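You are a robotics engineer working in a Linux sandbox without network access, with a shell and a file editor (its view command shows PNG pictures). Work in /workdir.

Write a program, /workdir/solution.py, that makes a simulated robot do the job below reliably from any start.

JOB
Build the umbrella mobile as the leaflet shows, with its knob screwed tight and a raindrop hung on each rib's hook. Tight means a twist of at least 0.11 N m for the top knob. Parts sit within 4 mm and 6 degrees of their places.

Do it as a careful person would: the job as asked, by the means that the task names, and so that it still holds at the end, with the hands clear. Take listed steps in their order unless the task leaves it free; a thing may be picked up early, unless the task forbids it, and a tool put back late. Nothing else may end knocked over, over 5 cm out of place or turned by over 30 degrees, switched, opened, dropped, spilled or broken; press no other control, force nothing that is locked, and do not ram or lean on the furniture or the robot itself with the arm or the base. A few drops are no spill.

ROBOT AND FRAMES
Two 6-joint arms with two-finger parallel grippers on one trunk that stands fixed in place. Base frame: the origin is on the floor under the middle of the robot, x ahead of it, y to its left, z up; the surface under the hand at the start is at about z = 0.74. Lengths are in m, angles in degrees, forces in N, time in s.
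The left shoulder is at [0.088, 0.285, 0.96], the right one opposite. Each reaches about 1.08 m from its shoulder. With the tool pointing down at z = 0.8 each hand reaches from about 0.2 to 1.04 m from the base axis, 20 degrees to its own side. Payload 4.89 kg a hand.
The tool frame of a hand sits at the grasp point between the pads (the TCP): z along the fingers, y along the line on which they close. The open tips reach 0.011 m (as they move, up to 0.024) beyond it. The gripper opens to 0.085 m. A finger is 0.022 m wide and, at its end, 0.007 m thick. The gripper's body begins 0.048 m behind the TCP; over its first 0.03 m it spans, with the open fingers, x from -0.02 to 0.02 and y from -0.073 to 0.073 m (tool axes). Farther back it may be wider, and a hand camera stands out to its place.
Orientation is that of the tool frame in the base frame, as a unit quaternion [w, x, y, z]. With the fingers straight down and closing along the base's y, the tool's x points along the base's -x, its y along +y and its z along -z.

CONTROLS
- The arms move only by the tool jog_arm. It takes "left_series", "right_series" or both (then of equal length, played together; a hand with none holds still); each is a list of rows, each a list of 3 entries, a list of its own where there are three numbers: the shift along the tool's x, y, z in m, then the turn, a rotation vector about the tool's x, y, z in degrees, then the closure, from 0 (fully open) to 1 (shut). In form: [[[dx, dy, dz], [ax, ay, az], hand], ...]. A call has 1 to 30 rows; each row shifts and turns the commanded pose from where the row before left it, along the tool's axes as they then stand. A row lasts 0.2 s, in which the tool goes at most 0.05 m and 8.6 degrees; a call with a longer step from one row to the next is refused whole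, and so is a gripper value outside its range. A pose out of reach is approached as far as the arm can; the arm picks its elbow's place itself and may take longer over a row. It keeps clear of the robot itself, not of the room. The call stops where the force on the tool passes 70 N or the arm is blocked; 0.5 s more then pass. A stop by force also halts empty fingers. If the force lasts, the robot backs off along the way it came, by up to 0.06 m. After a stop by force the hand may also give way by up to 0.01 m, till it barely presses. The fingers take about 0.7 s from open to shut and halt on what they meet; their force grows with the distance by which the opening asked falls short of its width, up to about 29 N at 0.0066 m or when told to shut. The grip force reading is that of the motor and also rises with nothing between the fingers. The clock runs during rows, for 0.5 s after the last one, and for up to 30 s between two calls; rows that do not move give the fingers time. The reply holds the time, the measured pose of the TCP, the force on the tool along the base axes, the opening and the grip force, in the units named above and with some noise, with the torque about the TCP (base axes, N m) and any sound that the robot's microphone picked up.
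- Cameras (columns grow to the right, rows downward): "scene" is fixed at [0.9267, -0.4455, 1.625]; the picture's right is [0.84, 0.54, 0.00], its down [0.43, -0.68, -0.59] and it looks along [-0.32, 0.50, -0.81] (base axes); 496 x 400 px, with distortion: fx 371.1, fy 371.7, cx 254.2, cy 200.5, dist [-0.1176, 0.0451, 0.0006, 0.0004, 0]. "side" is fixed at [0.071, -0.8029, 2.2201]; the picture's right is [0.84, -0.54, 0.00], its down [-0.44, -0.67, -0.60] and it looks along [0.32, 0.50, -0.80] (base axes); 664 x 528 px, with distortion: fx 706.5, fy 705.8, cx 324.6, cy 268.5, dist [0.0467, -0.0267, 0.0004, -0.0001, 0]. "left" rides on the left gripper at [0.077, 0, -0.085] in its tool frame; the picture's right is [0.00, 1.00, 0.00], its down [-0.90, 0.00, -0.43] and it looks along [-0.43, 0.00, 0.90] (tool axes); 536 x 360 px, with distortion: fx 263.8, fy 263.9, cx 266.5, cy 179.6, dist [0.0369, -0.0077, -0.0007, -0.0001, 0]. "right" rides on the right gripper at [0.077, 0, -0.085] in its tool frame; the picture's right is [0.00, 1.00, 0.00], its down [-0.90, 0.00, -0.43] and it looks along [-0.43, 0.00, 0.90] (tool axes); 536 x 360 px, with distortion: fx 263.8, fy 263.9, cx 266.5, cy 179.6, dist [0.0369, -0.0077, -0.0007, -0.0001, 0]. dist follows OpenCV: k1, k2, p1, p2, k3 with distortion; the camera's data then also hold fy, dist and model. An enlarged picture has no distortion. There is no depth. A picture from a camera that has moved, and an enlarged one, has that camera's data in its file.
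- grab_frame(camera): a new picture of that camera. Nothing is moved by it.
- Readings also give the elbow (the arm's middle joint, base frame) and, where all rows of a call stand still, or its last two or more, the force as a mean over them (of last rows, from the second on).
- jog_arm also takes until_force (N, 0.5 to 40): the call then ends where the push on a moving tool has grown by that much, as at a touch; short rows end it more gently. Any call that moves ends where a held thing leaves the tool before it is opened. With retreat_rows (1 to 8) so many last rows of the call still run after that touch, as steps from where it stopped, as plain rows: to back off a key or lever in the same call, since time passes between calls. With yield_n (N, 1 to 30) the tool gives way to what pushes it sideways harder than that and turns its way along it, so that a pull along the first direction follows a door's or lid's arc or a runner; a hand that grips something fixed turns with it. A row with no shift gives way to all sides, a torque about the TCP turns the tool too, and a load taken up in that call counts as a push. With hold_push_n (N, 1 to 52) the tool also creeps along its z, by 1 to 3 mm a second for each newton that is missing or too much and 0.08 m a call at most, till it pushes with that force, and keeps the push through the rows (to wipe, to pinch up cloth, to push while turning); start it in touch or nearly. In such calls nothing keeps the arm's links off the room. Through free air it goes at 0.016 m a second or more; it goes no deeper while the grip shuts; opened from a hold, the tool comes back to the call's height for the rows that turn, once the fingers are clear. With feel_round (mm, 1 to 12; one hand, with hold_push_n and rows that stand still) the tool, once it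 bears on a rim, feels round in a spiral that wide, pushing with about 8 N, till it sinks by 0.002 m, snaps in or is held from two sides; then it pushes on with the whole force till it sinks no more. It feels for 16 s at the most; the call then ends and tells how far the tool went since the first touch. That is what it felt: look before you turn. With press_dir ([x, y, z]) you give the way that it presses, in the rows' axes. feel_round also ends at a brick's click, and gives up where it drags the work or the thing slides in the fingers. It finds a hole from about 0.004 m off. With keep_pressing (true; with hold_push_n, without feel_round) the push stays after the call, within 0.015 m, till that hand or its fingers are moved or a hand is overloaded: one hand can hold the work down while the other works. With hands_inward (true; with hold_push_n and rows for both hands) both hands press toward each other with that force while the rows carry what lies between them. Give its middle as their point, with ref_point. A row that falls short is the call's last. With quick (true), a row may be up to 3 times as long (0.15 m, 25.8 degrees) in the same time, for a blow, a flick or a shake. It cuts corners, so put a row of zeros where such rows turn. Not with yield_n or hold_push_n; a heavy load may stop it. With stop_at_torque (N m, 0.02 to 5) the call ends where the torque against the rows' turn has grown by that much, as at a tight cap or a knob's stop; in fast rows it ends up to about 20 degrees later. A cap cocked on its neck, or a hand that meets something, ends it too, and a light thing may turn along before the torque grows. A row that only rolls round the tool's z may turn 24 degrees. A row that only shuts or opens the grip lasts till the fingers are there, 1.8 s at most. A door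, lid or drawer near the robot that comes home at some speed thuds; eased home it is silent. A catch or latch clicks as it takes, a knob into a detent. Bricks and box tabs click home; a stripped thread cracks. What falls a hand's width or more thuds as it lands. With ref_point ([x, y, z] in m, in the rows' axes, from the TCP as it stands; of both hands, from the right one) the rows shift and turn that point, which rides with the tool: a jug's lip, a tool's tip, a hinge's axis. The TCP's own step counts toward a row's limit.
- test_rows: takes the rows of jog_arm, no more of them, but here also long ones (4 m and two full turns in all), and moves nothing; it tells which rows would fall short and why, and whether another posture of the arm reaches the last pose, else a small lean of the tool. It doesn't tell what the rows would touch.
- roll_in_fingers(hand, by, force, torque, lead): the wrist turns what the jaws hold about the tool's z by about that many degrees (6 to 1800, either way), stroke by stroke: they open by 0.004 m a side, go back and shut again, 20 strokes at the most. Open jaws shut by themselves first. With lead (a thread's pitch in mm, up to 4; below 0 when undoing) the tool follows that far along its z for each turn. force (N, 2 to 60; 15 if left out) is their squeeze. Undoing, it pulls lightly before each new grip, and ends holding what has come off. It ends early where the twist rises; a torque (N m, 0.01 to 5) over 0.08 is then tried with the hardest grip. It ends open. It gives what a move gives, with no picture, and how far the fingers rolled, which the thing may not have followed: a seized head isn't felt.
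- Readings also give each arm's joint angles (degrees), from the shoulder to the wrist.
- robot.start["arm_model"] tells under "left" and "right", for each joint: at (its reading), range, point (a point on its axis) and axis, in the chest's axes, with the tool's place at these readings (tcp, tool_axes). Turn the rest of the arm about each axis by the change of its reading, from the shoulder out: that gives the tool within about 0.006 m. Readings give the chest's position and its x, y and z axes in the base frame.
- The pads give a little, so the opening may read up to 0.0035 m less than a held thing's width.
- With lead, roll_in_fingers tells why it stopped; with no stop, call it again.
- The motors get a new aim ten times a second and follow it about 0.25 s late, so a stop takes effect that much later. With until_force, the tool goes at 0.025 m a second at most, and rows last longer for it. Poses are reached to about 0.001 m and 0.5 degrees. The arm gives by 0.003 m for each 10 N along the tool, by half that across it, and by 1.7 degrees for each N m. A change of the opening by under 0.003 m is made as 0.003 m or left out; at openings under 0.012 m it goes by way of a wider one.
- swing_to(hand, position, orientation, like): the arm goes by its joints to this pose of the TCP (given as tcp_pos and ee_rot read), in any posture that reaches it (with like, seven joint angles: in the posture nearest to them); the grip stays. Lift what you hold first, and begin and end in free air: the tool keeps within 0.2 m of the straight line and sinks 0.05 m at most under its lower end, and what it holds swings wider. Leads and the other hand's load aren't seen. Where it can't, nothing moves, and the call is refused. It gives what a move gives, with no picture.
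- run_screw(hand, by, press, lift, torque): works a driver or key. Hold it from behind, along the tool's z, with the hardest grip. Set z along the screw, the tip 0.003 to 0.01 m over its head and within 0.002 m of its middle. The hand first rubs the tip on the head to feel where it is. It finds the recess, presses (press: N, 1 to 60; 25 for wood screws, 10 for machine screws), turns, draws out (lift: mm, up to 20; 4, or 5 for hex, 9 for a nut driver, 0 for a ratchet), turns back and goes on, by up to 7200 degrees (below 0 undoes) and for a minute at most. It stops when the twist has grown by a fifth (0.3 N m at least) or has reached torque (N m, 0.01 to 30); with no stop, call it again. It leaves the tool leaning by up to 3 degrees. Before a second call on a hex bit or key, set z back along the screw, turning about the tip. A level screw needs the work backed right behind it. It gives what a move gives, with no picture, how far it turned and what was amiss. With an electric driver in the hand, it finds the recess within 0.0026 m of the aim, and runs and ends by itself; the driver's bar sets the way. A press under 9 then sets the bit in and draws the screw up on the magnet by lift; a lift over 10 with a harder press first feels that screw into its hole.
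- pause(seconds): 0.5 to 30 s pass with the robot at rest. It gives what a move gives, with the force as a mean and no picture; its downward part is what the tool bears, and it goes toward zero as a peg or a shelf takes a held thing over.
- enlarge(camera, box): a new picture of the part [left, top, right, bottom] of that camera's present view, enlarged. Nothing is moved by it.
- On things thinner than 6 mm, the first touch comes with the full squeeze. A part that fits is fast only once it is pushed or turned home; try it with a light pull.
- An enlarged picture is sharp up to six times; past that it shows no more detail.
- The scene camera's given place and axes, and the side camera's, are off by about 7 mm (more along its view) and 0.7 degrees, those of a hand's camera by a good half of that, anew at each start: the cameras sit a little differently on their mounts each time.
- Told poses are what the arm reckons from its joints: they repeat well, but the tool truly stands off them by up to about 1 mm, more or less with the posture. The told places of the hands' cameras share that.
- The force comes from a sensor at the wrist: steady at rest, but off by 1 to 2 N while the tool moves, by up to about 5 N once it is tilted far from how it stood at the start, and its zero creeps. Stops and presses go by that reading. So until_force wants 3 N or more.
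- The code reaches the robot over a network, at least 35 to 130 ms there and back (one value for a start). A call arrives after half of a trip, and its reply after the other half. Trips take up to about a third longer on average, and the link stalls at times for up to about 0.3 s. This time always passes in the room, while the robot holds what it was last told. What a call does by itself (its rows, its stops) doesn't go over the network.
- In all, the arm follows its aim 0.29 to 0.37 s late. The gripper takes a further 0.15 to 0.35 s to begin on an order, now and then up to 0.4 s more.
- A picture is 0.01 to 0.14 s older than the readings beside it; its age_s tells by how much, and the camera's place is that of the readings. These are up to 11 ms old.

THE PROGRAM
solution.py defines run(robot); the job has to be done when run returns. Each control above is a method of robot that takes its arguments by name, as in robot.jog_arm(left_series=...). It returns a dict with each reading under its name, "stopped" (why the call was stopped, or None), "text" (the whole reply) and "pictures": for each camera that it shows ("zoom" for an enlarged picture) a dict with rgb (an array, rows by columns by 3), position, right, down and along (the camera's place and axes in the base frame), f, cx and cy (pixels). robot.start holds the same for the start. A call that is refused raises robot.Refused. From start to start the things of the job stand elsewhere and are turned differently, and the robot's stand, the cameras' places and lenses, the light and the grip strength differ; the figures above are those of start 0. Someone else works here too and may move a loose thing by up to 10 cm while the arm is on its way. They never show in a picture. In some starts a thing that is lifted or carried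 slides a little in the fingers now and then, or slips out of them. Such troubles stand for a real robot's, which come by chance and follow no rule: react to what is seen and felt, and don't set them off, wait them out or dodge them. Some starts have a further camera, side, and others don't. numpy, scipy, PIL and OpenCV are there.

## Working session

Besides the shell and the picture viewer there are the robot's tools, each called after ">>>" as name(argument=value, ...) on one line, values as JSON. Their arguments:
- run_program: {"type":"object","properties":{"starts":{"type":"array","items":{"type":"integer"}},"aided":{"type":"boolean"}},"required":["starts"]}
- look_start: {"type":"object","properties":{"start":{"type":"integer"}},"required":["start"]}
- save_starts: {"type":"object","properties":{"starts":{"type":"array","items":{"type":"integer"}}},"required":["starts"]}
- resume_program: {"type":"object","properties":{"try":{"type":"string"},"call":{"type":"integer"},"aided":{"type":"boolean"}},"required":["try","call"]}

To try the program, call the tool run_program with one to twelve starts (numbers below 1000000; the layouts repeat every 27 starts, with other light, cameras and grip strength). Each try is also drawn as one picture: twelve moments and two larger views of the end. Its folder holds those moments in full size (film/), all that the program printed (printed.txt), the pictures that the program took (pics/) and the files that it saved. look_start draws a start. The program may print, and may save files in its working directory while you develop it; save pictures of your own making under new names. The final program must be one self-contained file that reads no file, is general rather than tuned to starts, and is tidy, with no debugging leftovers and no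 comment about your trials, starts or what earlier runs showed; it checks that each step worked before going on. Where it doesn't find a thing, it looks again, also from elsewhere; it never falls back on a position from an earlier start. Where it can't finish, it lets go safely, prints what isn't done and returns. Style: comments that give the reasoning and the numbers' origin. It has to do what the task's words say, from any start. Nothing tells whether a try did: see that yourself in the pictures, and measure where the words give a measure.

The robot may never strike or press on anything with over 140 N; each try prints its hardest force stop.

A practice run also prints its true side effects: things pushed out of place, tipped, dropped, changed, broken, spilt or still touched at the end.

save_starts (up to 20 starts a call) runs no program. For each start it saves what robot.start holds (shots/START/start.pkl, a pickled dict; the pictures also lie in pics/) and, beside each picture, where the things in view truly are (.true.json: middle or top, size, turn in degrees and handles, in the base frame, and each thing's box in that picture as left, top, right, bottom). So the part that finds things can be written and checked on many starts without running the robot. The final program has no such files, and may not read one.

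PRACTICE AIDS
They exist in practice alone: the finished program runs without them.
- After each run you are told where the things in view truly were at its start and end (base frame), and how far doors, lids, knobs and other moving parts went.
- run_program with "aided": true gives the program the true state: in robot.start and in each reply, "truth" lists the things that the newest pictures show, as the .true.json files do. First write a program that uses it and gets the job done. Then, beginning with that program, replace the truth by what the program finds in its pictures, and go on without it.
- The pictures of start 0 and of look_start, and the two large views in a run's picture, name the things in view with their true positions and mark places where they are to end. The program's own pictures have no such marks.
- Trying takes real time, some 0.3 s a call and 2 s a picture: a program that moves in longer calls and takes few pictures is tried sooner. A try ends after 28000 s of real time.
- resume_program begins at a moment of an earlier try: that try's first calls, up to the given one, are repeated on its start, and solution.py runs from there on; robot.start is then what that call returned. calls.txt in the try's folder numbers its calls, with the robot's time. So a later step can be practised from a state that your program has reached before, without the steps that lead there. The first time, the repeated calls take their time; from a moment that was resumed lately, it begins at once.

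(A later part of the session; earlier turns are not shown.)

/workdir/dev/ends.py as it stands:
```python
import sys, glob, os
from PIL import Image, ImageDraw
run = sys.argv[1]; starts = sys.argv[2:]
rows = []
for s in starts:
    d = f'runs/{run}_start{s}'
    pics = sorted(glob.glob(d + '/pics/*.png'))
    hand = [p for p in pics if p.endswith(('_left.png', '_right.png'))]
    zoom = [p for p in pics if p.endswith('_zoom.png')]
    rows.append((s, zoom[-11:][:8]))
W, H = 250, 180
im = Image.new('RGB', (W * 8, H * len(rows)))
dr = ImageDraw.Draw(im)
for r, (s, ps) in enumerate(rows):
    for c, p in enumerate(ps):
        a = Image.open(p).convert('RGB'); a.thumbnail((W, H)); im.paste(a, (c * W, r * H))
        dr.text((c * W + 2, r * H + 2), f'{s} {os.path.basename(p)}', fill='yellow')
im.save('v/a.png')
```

View /workdir/v/a.png

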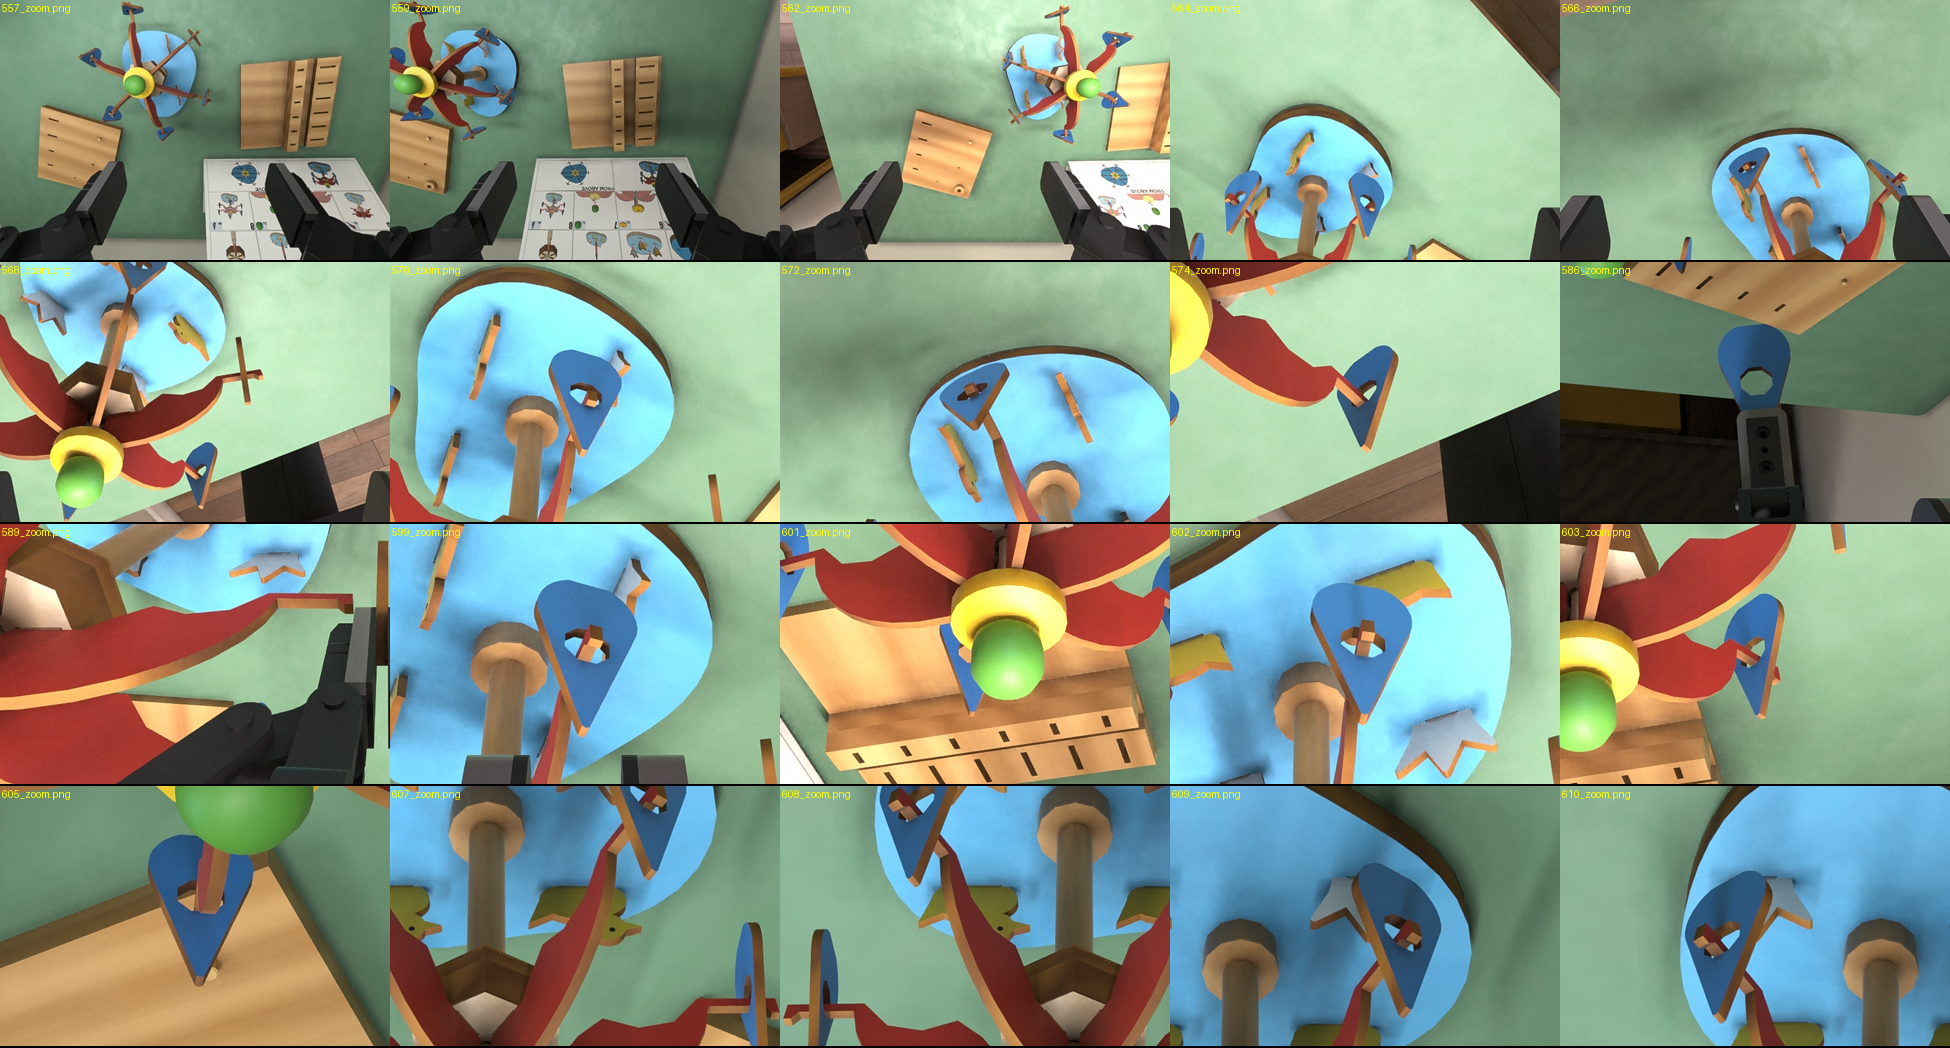

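>>> run_program(starts=[1001,1005,1007,1009,1011,1013,1015,1017,1019,1021,1023,1025])

```text
start 1001: the program ran to its end; ended at 1147 s after 503 calls; force stops 0; side effects: none; picture: runs/040_start1001/film.png
truly, at the start (base frame, m): puddle base middle [0.715, -0.019, 0.758], turned -10.0 degrees; plywood duck middle [0.654, -0.343, 0.772], turned -94.0 degrees; plywood duck middle [0.699, -0.346, 0.772], turned -94.0 degrees; plywood splash middle [0.745, -0.349, 0.772], turned -94.0 degrees; plywood splash middle [0.791, -0.352, 0.772], turned -94.0 degrees; mobile mast middle [0.825, -0.221, 0.849], turned -94.0 degrees; slotted hub middle [0.677, -0.224, 0.772], turned -94.0 degrees; umbrella rib middle [0.573, 0.19, 0.782], turned -63.0 degrees; hanging raindrop middle [0.521, 0.293, 0.781], turned -63.0 degrees; umbrella rib middle [0.605, 0.206, 0.782], turned -63.0 degrees; hanging raindrop middle [0.553, 0.309, 0.781], turned -63.0 degrees; umbrella rib middle [0.637, 0.223, 0.782], turned -63.0 degrees; hanging raindrop middle [0.585, 0.325, 0.781], turned -63.0 degrees; umbrella rib middle [0.669, 0.239, 0.782], turned -63.0 degrees; hanging raindrop middle [0.617, 0.341, 0.781], turned -63.0 degrees; umbrella rib middle [0.701, 0.255, 0.782], turned -63.0 degrees
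truly, at the end (base frame, m): puddle base middle [0.682, -0.002, 0.758], turned -10.0 degrees; plywood duck middle [0.713, -0.054, 0.774], turned -10.0 degrees; plywood duck middle [0.621, -0.037, 0.774], turned -10.0 degrees; plywood splash middle [0.732, 0.02, 0.774], turned -10.0 degrees; plywood splash middle [0.63, 0.038, 0.774], turned 170.0 degrees; mobile mast middle [0.675, -0.005, 0.853], turned -70.0 degrees; slotted hub middle [0.675, -0.005, 0.89], turned -71.0 degrees; umbrella rib middle [0.736, -0.017, 0.904], turned -11.0 degrees; hanging raindrop middle [0.777, -0.025, 0.876], turned -100.0 degrees; umbrella rib middle [0.614, 0.007, 0.905], turned 169.0 degrees; hanging raindrop middle [0.573, 0.014, 0.877], turned -100.0 degrees; umbrella rib middle [0.715, 0.042, 0.905], turned 50.0 degrees; hanging raindrop middle [0.741, 0.075, 0.877], turned -41.0 degrees; umbrella rib middle [0.635, -0.052, 0.904], turned -130.0 degrees; hanging raindrop middle [0.608, -0.084, 0.876], turned -40.0 degrees; umbrella rib middle [0.654, 0.053, 0.905], turned 110.0 degrees
The mobile is built and its knob is tight.

start 1005: the program ran to its end; ended at 1389 s after 614 calls; force stops 0; side effects: none; picture: runs/040_start1005/film.png
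truly, at the start (base frame, m): puddle base middle [0.811, 0.045, 0.758], turned -141.0 degrees; plywood duck middle [0.682, -0.305, 0.772], turned -77.0 degrees; plywood duck middle [0.727, -0.294, 0.772], turned -77.0 degrees; plywood splash middle [0.772, -0.283, 0.772], turned -77.0 degrees; plywood splash middle [0.816, -0.272, 0.772], turned -77.0 degrees; mobile mast middle [0.808, -0.136, 0.849], turned -77.0 degrees; slotted hub middle [0.668, -0.185, 0.772], turned -77.0 degrees; umbrella rib middle [0.757, 0.285, 0.782], turned -80.0 degrees; hanging raindrop middle [0.738, 0.398, 0.781], turned -80.0 degrees; umbrella rib middle [0.793, 0.291, 0.782], turned -80.0 degrees; hanging raindrop middle [0.773, 0.404, 0.781], turned -80.0 degrees; umbrella rib middle [0.828, 0.297, 0.782], turned -80.0 degrees; hanging raindrop middle [0.809, 0.41, 0.781], turned -80.0 degrees; umbrella rib middle [0.864, 0.303, 0.782], turned -80.0 degrees; hanging raindrop middle [0.844, 0.416, 0.781], turned -80.0 degrees; umbrella rib middle [0.899, 0.309, 0.782], turned -80.0 degrees
truly, at the end (base frame, m): puddle base middle [0.678, -0.004, 0.758], turned -141.0 degrees; plywood duck middle [0.618, 0.006, 0.774], turned -141.0 degrees; plywood duck middle [0.691, 0.065, 0.774], turned -141.0 degrees; plywood splash middle [0.662, -0.056, 0.774], turned 39.0 degrees; plywood splash middle [0.742, 0.01, 0.774], turned -141.0 degrees; mobile mast middle [0.681, 0.003, 0.853], turned -80.0 degrees; slotted hub middle [0.681, 0.003, 0.89], turned -84.0 degrees; umbrella rib middle [0.631, -0.034, 0.905], turned -144.0 degrees; hanging raindrop middle [0.598, -0.057, 0.877], turned -53.0 degrees; umbrella rib middle [0.73, 0.04, 0.904], turned 37.0 degrees; hanging raindrop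 middle [0.763, 0.065, 0.876], turned 127.0 degrees; umbrella rib middle [0.688, -0.059, 0.904], turned -83.0 degrees; hanging raindrop middle [0.693, -0.099, 0.876], turned 7.0 degrees; umbrella rib middle [0.673, 0.064, 0.905], turned 97.0 degrees; hanging raindrop middle [0.668, 0.106, 0.877], turned 8.0 degrees; umbrella rib middle [0.738, -0.022, 0.904], turned -23.0 degrees
Trouble: the base does not move.
Trouble: the duck 2 did not go home.
Trouble: the cap has slipped out of the fingers.
Trouble: the drop 2 has slipped out of the fingers.
The mobile is built and its knob is tight.

start 1007: the program ran to its end; ended at 1093 s after 504 calls; force stops 0; side effects: none; picture: runs/040_start1007/film.png
truly, at the start (base frame, m): puddle base middle [0.764, 0.067, 0.758], turned 177.0 degrees; plywood duck middle [0.756, -0.214, 0.772], turned -112.0 degrees; plywood duck middle [0.799, -0.231, 0.772], turned -112.0 degrees; plywood splash middle [0.842, -0.248, 0.772], turned -112.0 degrees; plywood splash middle [0.885, -0.264, 0.772], turned -112.0 degrees; mobile mast middle [0.957, -0.149, 0.849], turned -112.0 degrees; slotted hub middle [0.814, -0.107, 0.772], turned -112.0 degrees; umbrella rib middle [0.674, 0.267, 0.782], turned -60.0 degrees; hanging raindrop middle [0.616, 0.366, 0.781], turned -60.0 degrees; umbrella rib middle [0.705, 0.285, 0.782], turned -60.0 degrees; hanging raindrop middle [0.647, 0.385, 0.781], turned -60.0 degrees; umbrella rib middle [0.736, 0.303, 0.782], turned -60.0 degrees; hanging raindrop middle [0.678, 0.403, 0.781], turned -60.0 degrees; umbrella rib middle [0.767, 0.321, 0.782], turned -60.0 degrees; hanging raindrop middle [0.709, 0.421, 0.781], turned -60.0 degrees; umbrella rib middle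 [0.798, 0.339, 0.782], turned -60.0 degrees
truly, at the end (base frame, m): puddle base middle [0.663, 0.002, 0.758], turned 177.0 degrees; plywood duck middle [0.626, 0.05, 0.774], turned 177.0 degrees; plywood duck middle [0.72, 0.044, 0.774], turned 177.0 degrees; plywood splash middle [0.616, -0.026, 0.774], turned 177.0 degrees; plywood splash middle [0.719, -0.032, 0.774], turned 177.0 degrees; mobile mast middle [0.67, 0.004, 0.854], turned -123.0 degrees; slotted hub middle [0.671, 0.003, 0.89], turned -124.0 degrees; umbrella rib middle [0.609, 0.007, 0.905], turned 176.0 degrees; hanging raindrop middle [0.567, 0.011, 0.878], turned -94.0 degrees; umbrella rib middle [0.733, -0.002, 0.904], turned -4.0 degrees; hanging raindrop middle [0.774, -0.004, 0.875], turned -94.0 degrees; umbrella rib middle [0.636, -0.049, 0.904], turned -124.0 degrees; hanging raindrop middle [0.612, -0.082, 0.875], turned -34.0 degrees; umbrella rib middle [0.705, 0.054, 0.905], turned 56.0 degrees; hanging raindrop middle [0.728, 0.089, 0.878], turned -34.0 degrees; umbrella rib middle [0.698, -0.053, 0.903], turned -64.0 degrees
The mobile is built and its knob is tight.

start 1009: the program ran to its end; ended at 1221 s after 552 calls; force stops 0; side effects: none; picture: runs/040_start1009/film.png
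truly, at the start (base frame, m): puddle base middle [0.64, 0.046, 0.758], turned -45.0 degrees; plywood duck middle [0.615, -0.269, 0.772], turned -92.0 degrees; plywood duck middle [0.661, -0.271, 0.772], turned -92.0 degrees; plywood splash middle [0.707, -0.272, 0.772], turned -92.0 degrees; plywood splash middle [0.753, -0.274, 0.772], turned -92.0 degrees; mobile mast middle [0.782, -0.141, 0.849], turned -92.0 degrees; slotted hub middle [0.634, -0.149, 0.772], turned -92.0 degrees; umbrella rib middle [0.747, 0.299, 0.782], turned -93.0 degrees; hanging raindrop middle [0.754, 0.413, 0.781], turned -93.0 degrees; umbrella rib middle [0.783, 0.297, 0.782], turned -93.0 degrees; hanging raindrop middle [0.79, 0.411, 0.781], turned -93.0 degrees; umbrella rib middle [0.819, 0.294, 0.782], turned -93.0 degrees; hanging raindrop middle [0.825, 0.409, 0.781], turned -93.0 degrees; umbrella rib middle [0.855, 0.292, 0.782], turned -93.0 degrees; hanging raindrop middle [0.861, 0.407, 0.781], turned -93.0 degrees; umbrella rib middle [0.891, 0.29, 0.782], turned -93.0 degrees
truly, at the end (base frame, m): puddle base middle [0.594, 0.061, 0.758], turned -46.0 degrees; plywood duck middle [0.59, 0.001, 0.774], turned -46.0 degrees; plywood duck middle [0.524, 0.068, 0.774], turned -46.0 degrees; plywood splash middle [0.648, 0.049, 0.774], turned 134.0 degrees; plywood splash middle [0.576, 0.124, 0.774], turned 134.0 degrees; mobile mast middle [0.587, 0.063, 0.853], turned -46.0 degrees; slotted hub middle [0.587, 0.063, 0.89], turned -47.0 degrees; umbrella rib middle [0.63, 0.018, 0.904], turned -46.0 degrees; hanging raindrop middle [0.659, -0.011, 0.875], turned -136.0 degrees; umbrella rib middle [0.545, 0.108, 0.905], turned 134.0 degrees; hanging raindrop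 middle [0.517, 0.139, 0.878], turned -136.0 degrees; umbrella rib middle [0.648, 0.078, 0.904], turned 14.0 degrees; hanging raindrop middle [0.688, 0.087, 0.876], turned 103.0 degrees; umbrella rib middle [0.527, 0.049, 0.905], turned -167.0 degrees; hanging raindrop middle [0.487, 0.039, 0.878], turned 104.0 degrees; umbrella rib middle [0.605, 0.123, 0.905], turned 74.0 degrees
Trouble: the base was not where it had been.
The mobile is built and its knob is tight.

start 1011: the program ran to its end; ended at 1272 s after 550 calls; force stops 0; side effects: none; picture: runs/040_start1011/film.png
truly, at the start (base frame, m): puddle base middle [0.782, 0.027, 0.758], turned -165.0 degrees; plywood duck middle [0.61, -0.269, 0.772], turned -102.0 degrees; plywood duck middle [0.655, -0.279, 0.772], turned -102.0 degrees; plywood splash middle [0.7, -0.289, 0.772], turned -102.0 degrees; plywood splash middle [0.745, -0.299, 0.772], turned -102.0 degrees; mobile mast middle [0.798, -0.173, 0.849], turned -102.0 degrees; slotted hub middle [0.65, -0.155, 0.772], turned -102.0 degrees; umbrella rib middle [0.734, 0.287, 0.782], turned -102.0 degrees; hanging raindrop middle [0.758, 0.4, 0.781], turned -102.0 degrees; umbrella rib middle [0.769, 0.28, 0.782], turned -102.0 degrees; hanging raindrop middle [0.793, 0.392, 0.781], turned -102.0 degrees; umbrella rib middle [0.804, 0.272, 0.782], turned -102.0 degrees; hanging raindrop middle [0.828, 0.385, 0.781], turned -102.0 degrees; umbrella rib middle [0.84, 0.265, 0.782], turned -102.0 degrees; hanging raindrop middle [0.864, 0.377, 0.781], turned -102.0 degrees; umbrella rib middle [0.875, 0.257, 0.782], turned -102.0 degrees
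truly, at the end (base frame, m): puddle base middle [0.662, 0.008, 0.758], turned -165.0 degrees; plywood duck middle [0.612, 0.042, 0.774], turned -165.0 degrees; plywood duck middle [0.702, 0.065, 0.774], turned -165.0 degrees; plywood splash middle [0.626, -0.034, 0.774], turned -165.0 degrees; plywood splash middle [0.726, -0.007, 0.774], turned -165.0 degrees; mobile mast middle [0.668, 0.013, 0.853], turned -45.0 degrees; slotted hub middle [0.667, 0.013, 0.89], turned -46.0 degrees; umbrella rib middle [0.607, -0.003, 0.904], turned -165.0 degrees; hanging raindrop middle [0.566, -0.013, 0.875], turned 104.0 degrees; umbrella rib middle [0.727, 0.028, 0.905], turned 15.0 degrees; hanging raindrop middle [0.768, 0.038, 0.878], turned 104.0 degrees; umbrella rib middle [0.651, -0.047, 0.904], turned -105.0 degrees; hanging raindrop middle [0.64, -0.087, 0.876], turned 164.0 degrees; umbrella rib middle [0.684, 0.072, 0.905], turned 74.0 degrees; hanging raindrop middle [0.695, 0.112, 0.877], turned 165.0 degrees; umbrella rib middle [0.711, -0.031, 0.905], turned -45.0 degrees
Trouble: the drop 6 has slipped out of the fingers.
The mobile is built and its knob is tight.

start 1013: the program ran to its end; ended at 1129 s after 518 calls; force stops 0; side effects: none; picture: runs/040_start1013/film.png
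truly, at the start (base frame, m): puddle base middle [0.746, 0.006, 0.758], turned -163.0 degrees; plywood duck middle [0.722, -0.358, 0.772], turned -80.0 degrees; plywood duck middle [0.767, -0.349, 0.772], turned -80.0 degrees; plywood splash middle [0.812, -0.341, 0.772], turned -80.0 degrees; plywood splash middle [0.857, -0.333, 0.772], turned -80.0 degrees; mobile mast middle [0.857, -0.197, 0.849], turned -80.0 degrees; slotted hub middle [0.714, -0.236, 0.772], turned -80.0 degrees; umbrella rib middle [0.684, 0.213, 0.782], turned -66.0 degrees; hanging raindrop middle [0.637, 0.318, 0.781], turned -66.0 degrees; umbrella rib middle [0.717, 0.227, 0.782], turned -66.0 degrees; hanging raindrop middle [0.67, 0.332, 0.781], turned -66.0 degrees; umbrella rib middle [0.75, 0.242, 0.782], turned -66.0 degrees; hanging raindrop middle [0.703, 0.347, 0.781], turned -66.0 degrees; umbrella rib middle [0.783, 0.256, 0.782], turned -66.0 degrees; hanging raindrop middle [0.736, 0.361, 0.781], turned -66.0 degrees; umbrella rib middle [0.815, 0.271, 0.782], turned -66.0 degrees
truly, at the end (base frame, m): puddle base middle [0.667, -0.002, 0.758], turned -163.0 degrees; plywood duck middle [0.615, 0.03, 0.774], turned -163.0 degrees; plywood duck middle [0.705, 0.058, 0.774], turned -163.0 degrees; plywood splash middle [0.632, -0.044, 0.774], turned 17.0 degrees; plywood splash middle [0.732, -0.013, 0.774], turned -163.0 degrees; mobile mast middle [0.672, 0.003, 0.853], turned -42.0 degrees; slotted hub middle [0.672, 0.003, 0.89], turned -44.0 degrees; umbrella rib middle [0.613, -0.015, 0.905], turned -164.0 degrees; hanging raindrop middle [0.573, -0.027, 0.877], turned -74.0 degrees; umbrella rib middle [0.732, 0.021, 0.904], turned 17.0 degrees; hanging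 raindrop middle [0.772, 0.033, 0.876], turned -73.0 degrees; umbrella rib middle [0.658, -0.057, 0.904], turned -103.0 degrees; hanging raindrop middle [0.648, -0.098, 0.876], turned -13.0 degrees; umbrella rib middle [0.686, 0.063, 0.905], turned 77.0 degrees; hanging raindrop middle [0.697, 0.104, 0.877], turned -13.0 degrees; umbrella rib middle [0.717, -0.04, 0.904], turned -43.0 degrees
The mobile is built and its knob is tight.

start 1015: the program ran to its end; ended at 1129 s after 492 calls; force stops 0; side effects: none; picture: runs/040_start1015/film.png
truly, at the start (base frame, m): puddle base middle [0.604, 0.039, 0.758], turned -147.0 degrees; plywood duck middle [0.595, -0.343, 0.772], turned -65.0 degrees; plywood duck middle [0.637, -0.324, 0.772], turned -65.0 degrees; plywood splash middle [0.678, -0.304, 0.772], turned -65.0 degrees; plywood splash middle [0.72, -0.285, 0.772], turned -65.0 degrees; mobile mast middle [0.686, -0.153, 0.849], turned -65.0 degrees; slotted hub middle [0.558, -0.228, 0.772], turned -65.0 degrees; umbrella rib middle [0.533, 0.348, 0.782], turned -107.0 degrees; hanging raindrop middle [0.568, 0.458, 0.781], turned -107.0 degrees; umbrella rib middle [0.568, 0.338, 0.782], turned -107.0 degrees; hanging raindrop middle [0.602, 0.447, 0.781], turned -107.0 degrees; umbrella rib middle [0.602, 0.327, 0.782], turned -107.0 degrees; hanging raindrop middle [0.636, 0.437, 0.781], turned -107.0 degrees; umbrella rib middle [0.636, 0.316, 0.782], turned -107.0 degrees; hanging raindrop middle [0.671, 0.426, 0.781], turned -107.0 degrees; umbrella rib middle [0.671, 0.305, 0.782], turned -107.0 degrees
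truly, at the end (base frame, m): puddle base middle [0.604, 0.039, 0.758], turned -147.0 degrees; plywood duck middle [0.545, 0.056, 0.774], turned -147.0 degrees; plywood duck middle [0.624, 0.106, 0.774], turned -147.0 degrees; plywood splash middle [0.582, -0.011, 0.774], turned 33.0 degrees; plywood splash middle [0.67, 0.046, 0.774], turned -147.0 degrees; mobile mast middle [0.607, 0.045, 0.853], turned -87.0 degrees; slotted hub middle [0.608, 0.045, 0.89], turned -87.0 degrees; umbrella rib middle [0.555, 0.011, 0.905], turned -147.0 degrees; hanging raindrop middle [0.52, -0.01, 0.877], turned 122.0 degrees; umbrella rib middle [0.66, 0.078, 0.904], turned 33.0 degrees; hanging raindrop middle [0.695, 0.102, 0.876], turned 122.0 degrees; umbrella rib middle [0.611, -0.018, 0.904], turned -87.0 degrees; hanging raindrop middle [0.612, -0.059, 0.876], turned -178.0 degrees; umbrella rib middle [0.605, 0.106, 0.905], turned 93.0 degrees; hanging raindrop middle [0.602, 0.148, 0.878], turned -178.0 degrees; umbrella rib middle [0.663, 0.016, 0.904], turned -27.0 degrees
The mobile is built and its knob is tight.

start 1017: the program ran to its end; ended at 1177 s after 514 calls; force stops 0; side effects: none; picture: runs/040_start1017/film.png
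truly, at the start (base frame, m): puddle base middle [0.84, 0.056, 0.758], turned -75.0 degrees; plywood duck middle [0.671, -0.263, 0.772], turned -114.0 degrees; plywood duck middle [0.713, -0.282, 0.772], turned -114.0 degrees; plywood splash middle [0.755, -0.3, 0.772], turned -114.0 degrees; plywood splash middle [0.797, -0.319, 0.772], turned -114.0 degrees; mobile mast middle [0.874, -0.207, 0.849], turned -114.0 degrees; slotted hub middle [0.734, -0.159, 0.772], turned -114.0 degrees; umbrella rib middle [0.776, 0.302, 0.782], turned -102.0 degrees; hanging raindrop middle [0.799, 0.415, 0.781], turned -102.0 degrees; umbrella rib middle [0.811, 0.295, 0.782], turned -102.0 degrees; hanging raindrop middle [0.834, 0.407, 0.781], turned -102.0 degrees; umbrella rib middle [0.846, 0.288, 0.782], turned -102.0 degrees; hanging raindrop middle [0.869, 0.4, 0.781], turned -102.0 degrees; umbrella rib middle [0.881, 0.28, 0.782], turned -102.0 degrees; hanging raindrop middle [0.905, 0.393, 0.781], turned -102.0 degrees; umbrella rib middle [0.917, 0.273, 0.782], turned -102.0 degrees
truly, at the end (base frame, m): puddle base middle [0.668, 0.017, 0.758], turned -75.0 degrees; plywood duck middle [0.633, -0.033, 0.774], turned -76.0 degrees; plywood duck middle [0.61, 0.058, 0.774], turned -75.0 degrees; plywood splash middle [0.708, -0.019, 0.774], turned -76.0 degrees; plywood splash middle [0.683, 0.081, 0.774], turned -76.0 degrees; mobile mast middle [0.662, 0.022, 0.853], turned -135.0 degrees; slotted hub middle [0.662, 0.022, 0.89], turned -135.0 degrees; umbrella rib middle [0.678, -0.038, 0.904], turned -75.0 degrees; hanging raindrop middle [0.687, -0.077, 0.876], turned -165.0 degrees; umbrella rib middle [0.647, 0.082, 0.905], turned 105.0 degrees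; hanging raindrop middle [0.635, 0.123, 0.878], turned -164.0 degrees; umbrella rib middle [0.722, 0.006, 0.905], turned -16.0 degrees; hanging raindrop middle [0.762, -0.007, 0.876], turned 74.0 degrees; umbrella rib middle [0.603, 0.039, 0.905], turned 165.0 degrees; hanging raindrop middle [0.563, 0.05, 0.877], turned 74.0 degrees; umbrella rib middle [0.706, 0.066, 0.905], turned 45.0 degrees
The mobile is built and its knob is tight.

start 1019: the program ran to its end; ended at 1137 s after 515 calls; force stops 0; side effects: none; picture: runs/040_start1019/film.png
truly, at the start (base frame, m): puddle base middle [0.76, -0.008, 0.758], turned 129.0 degrees; plywood duck middle [0.76, -0.311, 0.772], turned -121.0 degrees; plywood duck middle [0.8, -0.335, 0.772], turned -121.0 degrees; plywood splash middle [0.839, -0.358, 0.772], turned -121.0 degrees; plywood splash middle [0.879, -0.382, 0.772], turned -121.0 degrees; mobile mast middle [0.968, -0.279, 0.849], turned -121.0 degrees; slotted hub middle [0.834, -0.215, 0.772], turned -121.0 degrees; umbrella rib middle [0.763, 0.219, 0.782], turned -64.0 degrees; hanging raindrop middle [0.713, 0.323, 0.781], turned -64.0 degrees; umbrella rib middle [0.795, 0.235, 0.782], turned -64.0 degrees; hanging raindrop middle [0.745, 0.338, 0.781], turned -64.0 degrees; umbrella rib middle [0.828, 0.25, 0.782], turned -64.0 degrees; hanging raindrop middle [0.778, 0.354, 0.781], turned -64.0 degrees; umbrella rib middle [0.86, 0.266, 0.782], turned -64.0 degrees; hanging raindrop middle [0.81, 0.369, 0.781], turned -64.0 degrees; umbrella rib middle [0.892, 0.282, 0.782], turned -64.0 degrees
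truly, at the end (base frame, m): puddle base middle [0.668, -0.005, 0.758], turned 129.0 degrees; plywood duck middle [0.677, 0.055, 0.774], turned 129.0 degrees; plywood duck middle [0.738, -0.018, 0.774], turned 129.0 degrees; plywood splash middle [0.615, 0.01, 0.774], turned 129.0 degrees; plywood splash middle [0.681, -0.07, 0.774], turned 129.0 degrees; mobile mast middle [0.675, -0.008, 0.853], turned -111.0 degrees; slotted hub middle [0.675, -0.008, 0.89], turned -110.0 degrees; umbrella rib middle [0.635, 0.039, 0.905], turned 130.0 degrees; hanging raindrop middle [0.608, 0.071, 0.878], turned 40.0 degrees; umbrella rib middle [0.714, -0.056, 0.904], turned -50.0 degrees; hanging raindrop middle [0.74, -0.089, 0.875], turned 40.0 degrees; umbrella rib middle [0.614, -0.019, 0.905], turned -171.0 degrees; hanging raindrop middle [0.571, -0.026, 0.877], turned -81.0 degrees; umbrella rib middle [0.736, 0.002, 0.904], turned 10.0 degrees; hanging raindrop middle [0.777, 0.009, 0.876], turned -81.0 degrees; umbrella rib middle [0.654, -0.067, 0.904], turned -110.0 degrees
The mobile is built and its knob is tight.

start 1021: the program ran to its end; ended at 1118 s after 527 calls; force stops 0; side effects: none; picture: runs/040_start1021/film.png
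truly, at the start (base frame, m): puddle base middle [0.646, -0.035, 0.758], turned -174.0 degrees; plywood duck middle [0.68, -0.341, 0.772], turned -88.0 degrees; plywood duck middle [0.726, -0.34, 0.772], turned -88.0 degrees; plywood splash middle [0.772, -0.338, 0.772], turned -88.0 degrees; plywood splash middle [0.818, -0.337, 0.772], turned -88.0 degrees; mobile mast middle [0.838, -0.202, 0.849], turned -88.0 degrees; slotted hub middle [0.691, -0.22, 0.772], turned -88.0 degrees; umbrella rib middle [0.619, 0.19, 0.782], turned -81.0 degrees; hanging raindrop middle [0.602, 0.304, 0.781], turned -82.0 degrees; umbrella rib middle [0.655, 0.196, 0.782], turned -81.0 degrees; hanging raindrop middle [0.638, 0.309, 0.781], turned -82.0 degrees; umbrella rib middle [0.69, 0.201, 0.782], turned -82.0 degrees; hanging raindrop middle [0.673, 0.315, 0.781], turned -82.0 degrees; umbrella rib middle [0.726, 0.206, 0.782], turned -82.0 degrees; hanging raindrop middle [0.709, 0.32, 0.781], turned -82.0 degrees; umbrella rib middle [0.761, 0.211, 0.782], turned -82.0 degrees
truly, at the end (base frame, m): puddle base middle [0.646, -0.035, 0.758], turned -174.0 degrees; plywood duck middle [0.601, 0.007, 0.774], turned -174.0 degrees; plywood duck middle [0.695, 0.016, 0.774], turned -174.0 degrees; plywood splash middle [0.603, -0.069, 0.774], turned 6.0 degrees; plywood splash middle [0.706, -0.059, 0.774], turned -174.0 degrees; mobile mast middle [0.651, -0.031, 0.853], turned -54.0 degrees; slotted hub middle [0.651, -0.031, 0.89], turned -55.0 degrees; umbrella rib middle [0.59, -0.036, 0.905], turned -175.0 degrees; hanging raindrop middle [0.549, -0.039, 0.877], turned -85.0 degrees; umbrella rib middle [0.713, -0.025, 0.904], turned 6.0 degrees; hanging raindrop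 middle [0.755, -0.02, 0.876], turned -85.0 degrees; umbrella rib middle [0.625, -0.087, 0.904], turned -115.0 degrees; hanging raindrop middle [0.608, -0.124, 0.876], turned -24.0 degrees; umbrella rib middle [0.678, 0.025, 0.906], turned 65.0 degrees; hanging raindrop middle [0.695, 0.064, 0.878], turned -24.0 degrees; umbrella rib middle [0.687, -0.082, 0.904], turned -55.0 degrees
The mobile is built and its knob is tight.

start 1023: the program ran to its end; ended at 1494 s after 647 calls; force stops 0; side effects: none; picture: runs/040_start1023/film.png
truly, at the start (base frame, m): puddle base middle [0.456, -0.009, 0.758], turned 106.0 degrees; plywood duck middle [0.729, -0.301, 0.772], turned -61.0 degrees; plywood duck middle [0.769, -0.279, 0.772], turned -61.0 degrees; plywood splash middle [0.809, -0.256, 0.772], turned -61.0 degrees; plywood splash middle [0.849, -0.234, 0.772], turned -61.0 degrees; mobile mast middle [0.806, -0.105, 0.849], turned -61.0 degrees; slotted hub middle [0.683, -0.189, 0.772], turned -61.0 degrees; umbrella rib middle [0.437, 0.204, 0.782], turned -76.0 degrees; hanging raindrop middle [0.409, 0.315, 0.781], turned -76.0 degrees; umbrella rib middle [0.472, 0.212, 0.782], turned -76.0 degrees; hanging raindrop middle [0.444, 0.324, 0.781], turned -76.0 degrees; umbrella rib middle [0.507, 0.221, 0.782], turned -76.0 degrees; hanging raindrop middle [0.479, 0.333, 0.781], turned -76.0 degrees; umbrella rib middle [0.542, 0.23, 0.782], turned -76.0 degrees; hanging raindrop middle [0.514, 0.342, 0.781], turned -76.0 degrees; umbrella rib middle [0.577, 0.239, 0.782], turned -76.0 degrees
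truly, at the end (base frame, m): puddle base middle [0.456, -0.009, 0.758], turned 106.0 degrees; plywood duck middle [0.488, 0.042, 0.774], turned 106.0 degrees; plywood duck middle [0.514, -0.048, 0.774], turned 106.0 degrees; plywood splash middle [0.414, 0.026, 0.774], turned 106.0 degrees; plywood splash middle [0.442, -0.073, 0.774], turned 106.0 degrees; mobile mast middle [0.461, -0.014, 0.853], turned -74.0 degrees; slotted hub middle [0.461, -0.014, 0.89], turned -75.0 degrees; umbrella rib middle [0.445, 0.046, 0.905], turned 106.0 degrees; hanging raindrop middle [0.434, 0.089, 0.877], turned 16.0 degrees; umbrella rib middle [0.478, -0.074, 0.904], turned -74.0 degrees; hanging raindrop middle [0.49, -0.113, 0.876], turned 15.0 degrees; umbrella rib middle [0.401, 0.001, 0.905], turned 166.0 degrees; hanging raindrop middle [0.361, 0.011, 0.877], turned -104.0 degrees; umbrella rib middle [0.522, -0.03, 0.904], turned -14.0 degrees; hanging raindrop middle [0.562, -0.04, 0.876], turned -104.0 degrees; umbrella rib middle [0.418, -0.059, 0.905], turned -135.0 degrees
Trouble: the splash 2 has slipped out of the fingers.
Trouble: the splash 2 cannot be made out in the fingers.
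Trouble: the knob has slipped out of the fingers.
Trouble: the right hand stopped on its way (stopped in row 4 (right hand): the held thing left the tool; the commanded pose is now the measured one).
The mobile is built and its knob is tight.

start 1025: the program ran to its end; ended at 1143 s after 508 calls; force stops 0; side effects: none; picture: runs/040_start1025/film.png
truly, at the start (base frame, m): puddle base middle [0.595, 0.064, 0.758], turned -65.0 degrees; plywood duck middle [0.54, -0.287, 0.772], turned -103.0 degrees; plywood duck middle [0.585, -0.298, 0.772], turned -103.0 degrees; plywood splash middle [0.63, -0.308, 0.772], turned -103.0 degrees; plywood splash middle [0.674, -0.318, 0.772], turned -103.0 degrees; mobile mast middle [0.728, -0.193, 0.849], turned -103.0 degrees; slotted hub middle [0.581, -0.173, 0.772], turned -103.0 degrees; umbrella rib middle [0.622, 0.335, 0.782], turned -100.0 degrees; hanging raindrop middle [0.641, 0.448, 0.781], turned -100.0 degrees; umbrella rib middle [0.657, 0.329, 0.782], turned -100.0 degrees; hanging raindrop middle [0.677, 0.442, 0.781], turned -100.0 degrees; umbrella rib middle [0.693, 0.322, 0.782], turned -100.0 degrees; hanging raindrop middle [0.712, 0.436, 0.781], turned -100.0 degrees; umbrella rib middle [0.728, 0.316, 0.782], turned -100.0 degrees; hanging raindrop middle [0.748, 0.429, 0.781], turned -100.0 degrees; umbrella rib middle [0.763, 0.31, 0.782], turned -100.0 degrees
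truly, at the end (base frame, m): puddle base middle [0.595, 0.064, 0.758], turned -65.0 degrees; plywood duck middle [0.571, 0.008, 0.774], turned -65.0 degrees; plywood duck middle [0.531, 0.094, 0.774], turned -65.0 degrees; plywood splash middle [0.642, 0.035, 0.774], turned -65.0 degrees; plywood splash middle [0.598, 0.129, 0.774], turned -65.0 degrees; mobile mast middle [0.589, 0.068, 0.853], turned -66.0 degrees; slotted hub middle [0.589, 0.068, 0.89], turned -64.0 degrees; umbrella rib middle [0.616, 0.012, 0.904], turned -64.0 degrees; hanging raindrop middle [0.634, -0.025, 0.875], turned -154.0 degrees; umbrella rib middle [0.562, 0.124, 0.905], turned 116.0 degrees; hanging raindrop middle [0.544, 0.162, 0.878], turned -155.0 degrees; umbrella rib middle [0.651, 0.063, 0.904], turned -4.0 degrees; hanging raindrop middle [0.693, 0.06, 0.876], turned 85.0 degrees; umbrella rib middle [0.527, 0.073, 0.905], turned 175.0 degrees; hanging raindrop middle [0.486, 0.076, 0.877], turned 86.0 degrees; umbrella rib middle [0.624, 0.119, 0.905], turned 56.0 degrees
The mobile is built and its knob is tight.
```

```bash
cd /workdir && python3 dev/ends.py 040 1001 1005 1007 1009 1011 1013 && cp v/a.png v/e1.png && python3 dev/ends.py 040 1015 1017 1019 1021 1023 1025 && cp v/a.png v/e2.png; grep -n -B3 -A16 roll_in runs/040_start1005/calls.txt | tr '\n' ';'; echo; head -30 runs/040_start1005/calls.txt | tr '\n' ';'
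```

```text
422-422 841.0 s jog_arm;423-423 843.1 s jog_arm;424-424 846.2 s jog_arm;425:425 911.7 s roll_in_fingers;426:426 975.0 s roll_in_fingers;427:427 1012.7 s roll_in_fingers;428-428 1012.8 s enlarge;429-429 1012.9 s enlarge;430-430 1014.6 s jog_arm;431-431 1015.5 s jog_arm;432-432 1017.1 s jog_arm;433-433 1017.2 s enlarge;434-434 1017.4 s enlarge;435-435 1019.5 s jog_arm;436-436 1021.0 s jog_arm;437-437 1021.1 s enlarge;438-438 1025.0 s jog_arm;439-439 1029.7 s jog_arm;440-440 1029.9 s enlarge;441-441 1031.2 s jog_arm;442-442 1032.6 s jog_arm;443-443 1033.9 s jog_arm;
1 1.3 s jog_arm;2 3.9 s jog_arm;3 4.0 s enlarge;4 7.0 s jog_arm;5 7.2 s enlarge;6 11.2 s jog_arm;7 14.2 s jog_arm;8 14.3 s enlarge;9 20.1 s jog_arm;10 20.4 s enlarge;11 24.0 s jog_arm;12 25.8 s jog_arm;13 27.9 s jog_arm;14 29.8 s jog_arm;15 31.7 s jog_arm;16 34.3 s jog_arm;17 37.8 s jog_arm;18 37.9 s enlarge;19 41.5 s jog_arm;20 41.6 s enlarge;21 45.1 s jog_arm;22 48.1 s jog_arm;23 48.2 s enlarge;24 54.0 s jog_arm;25 54.1 s enlarge;26 58.0 s jog_arm;27 59.5 s jog_arm;28 62.6 s jog_arm;29 64.6 s jog_arm;30 67.3 s jog_arm;
```

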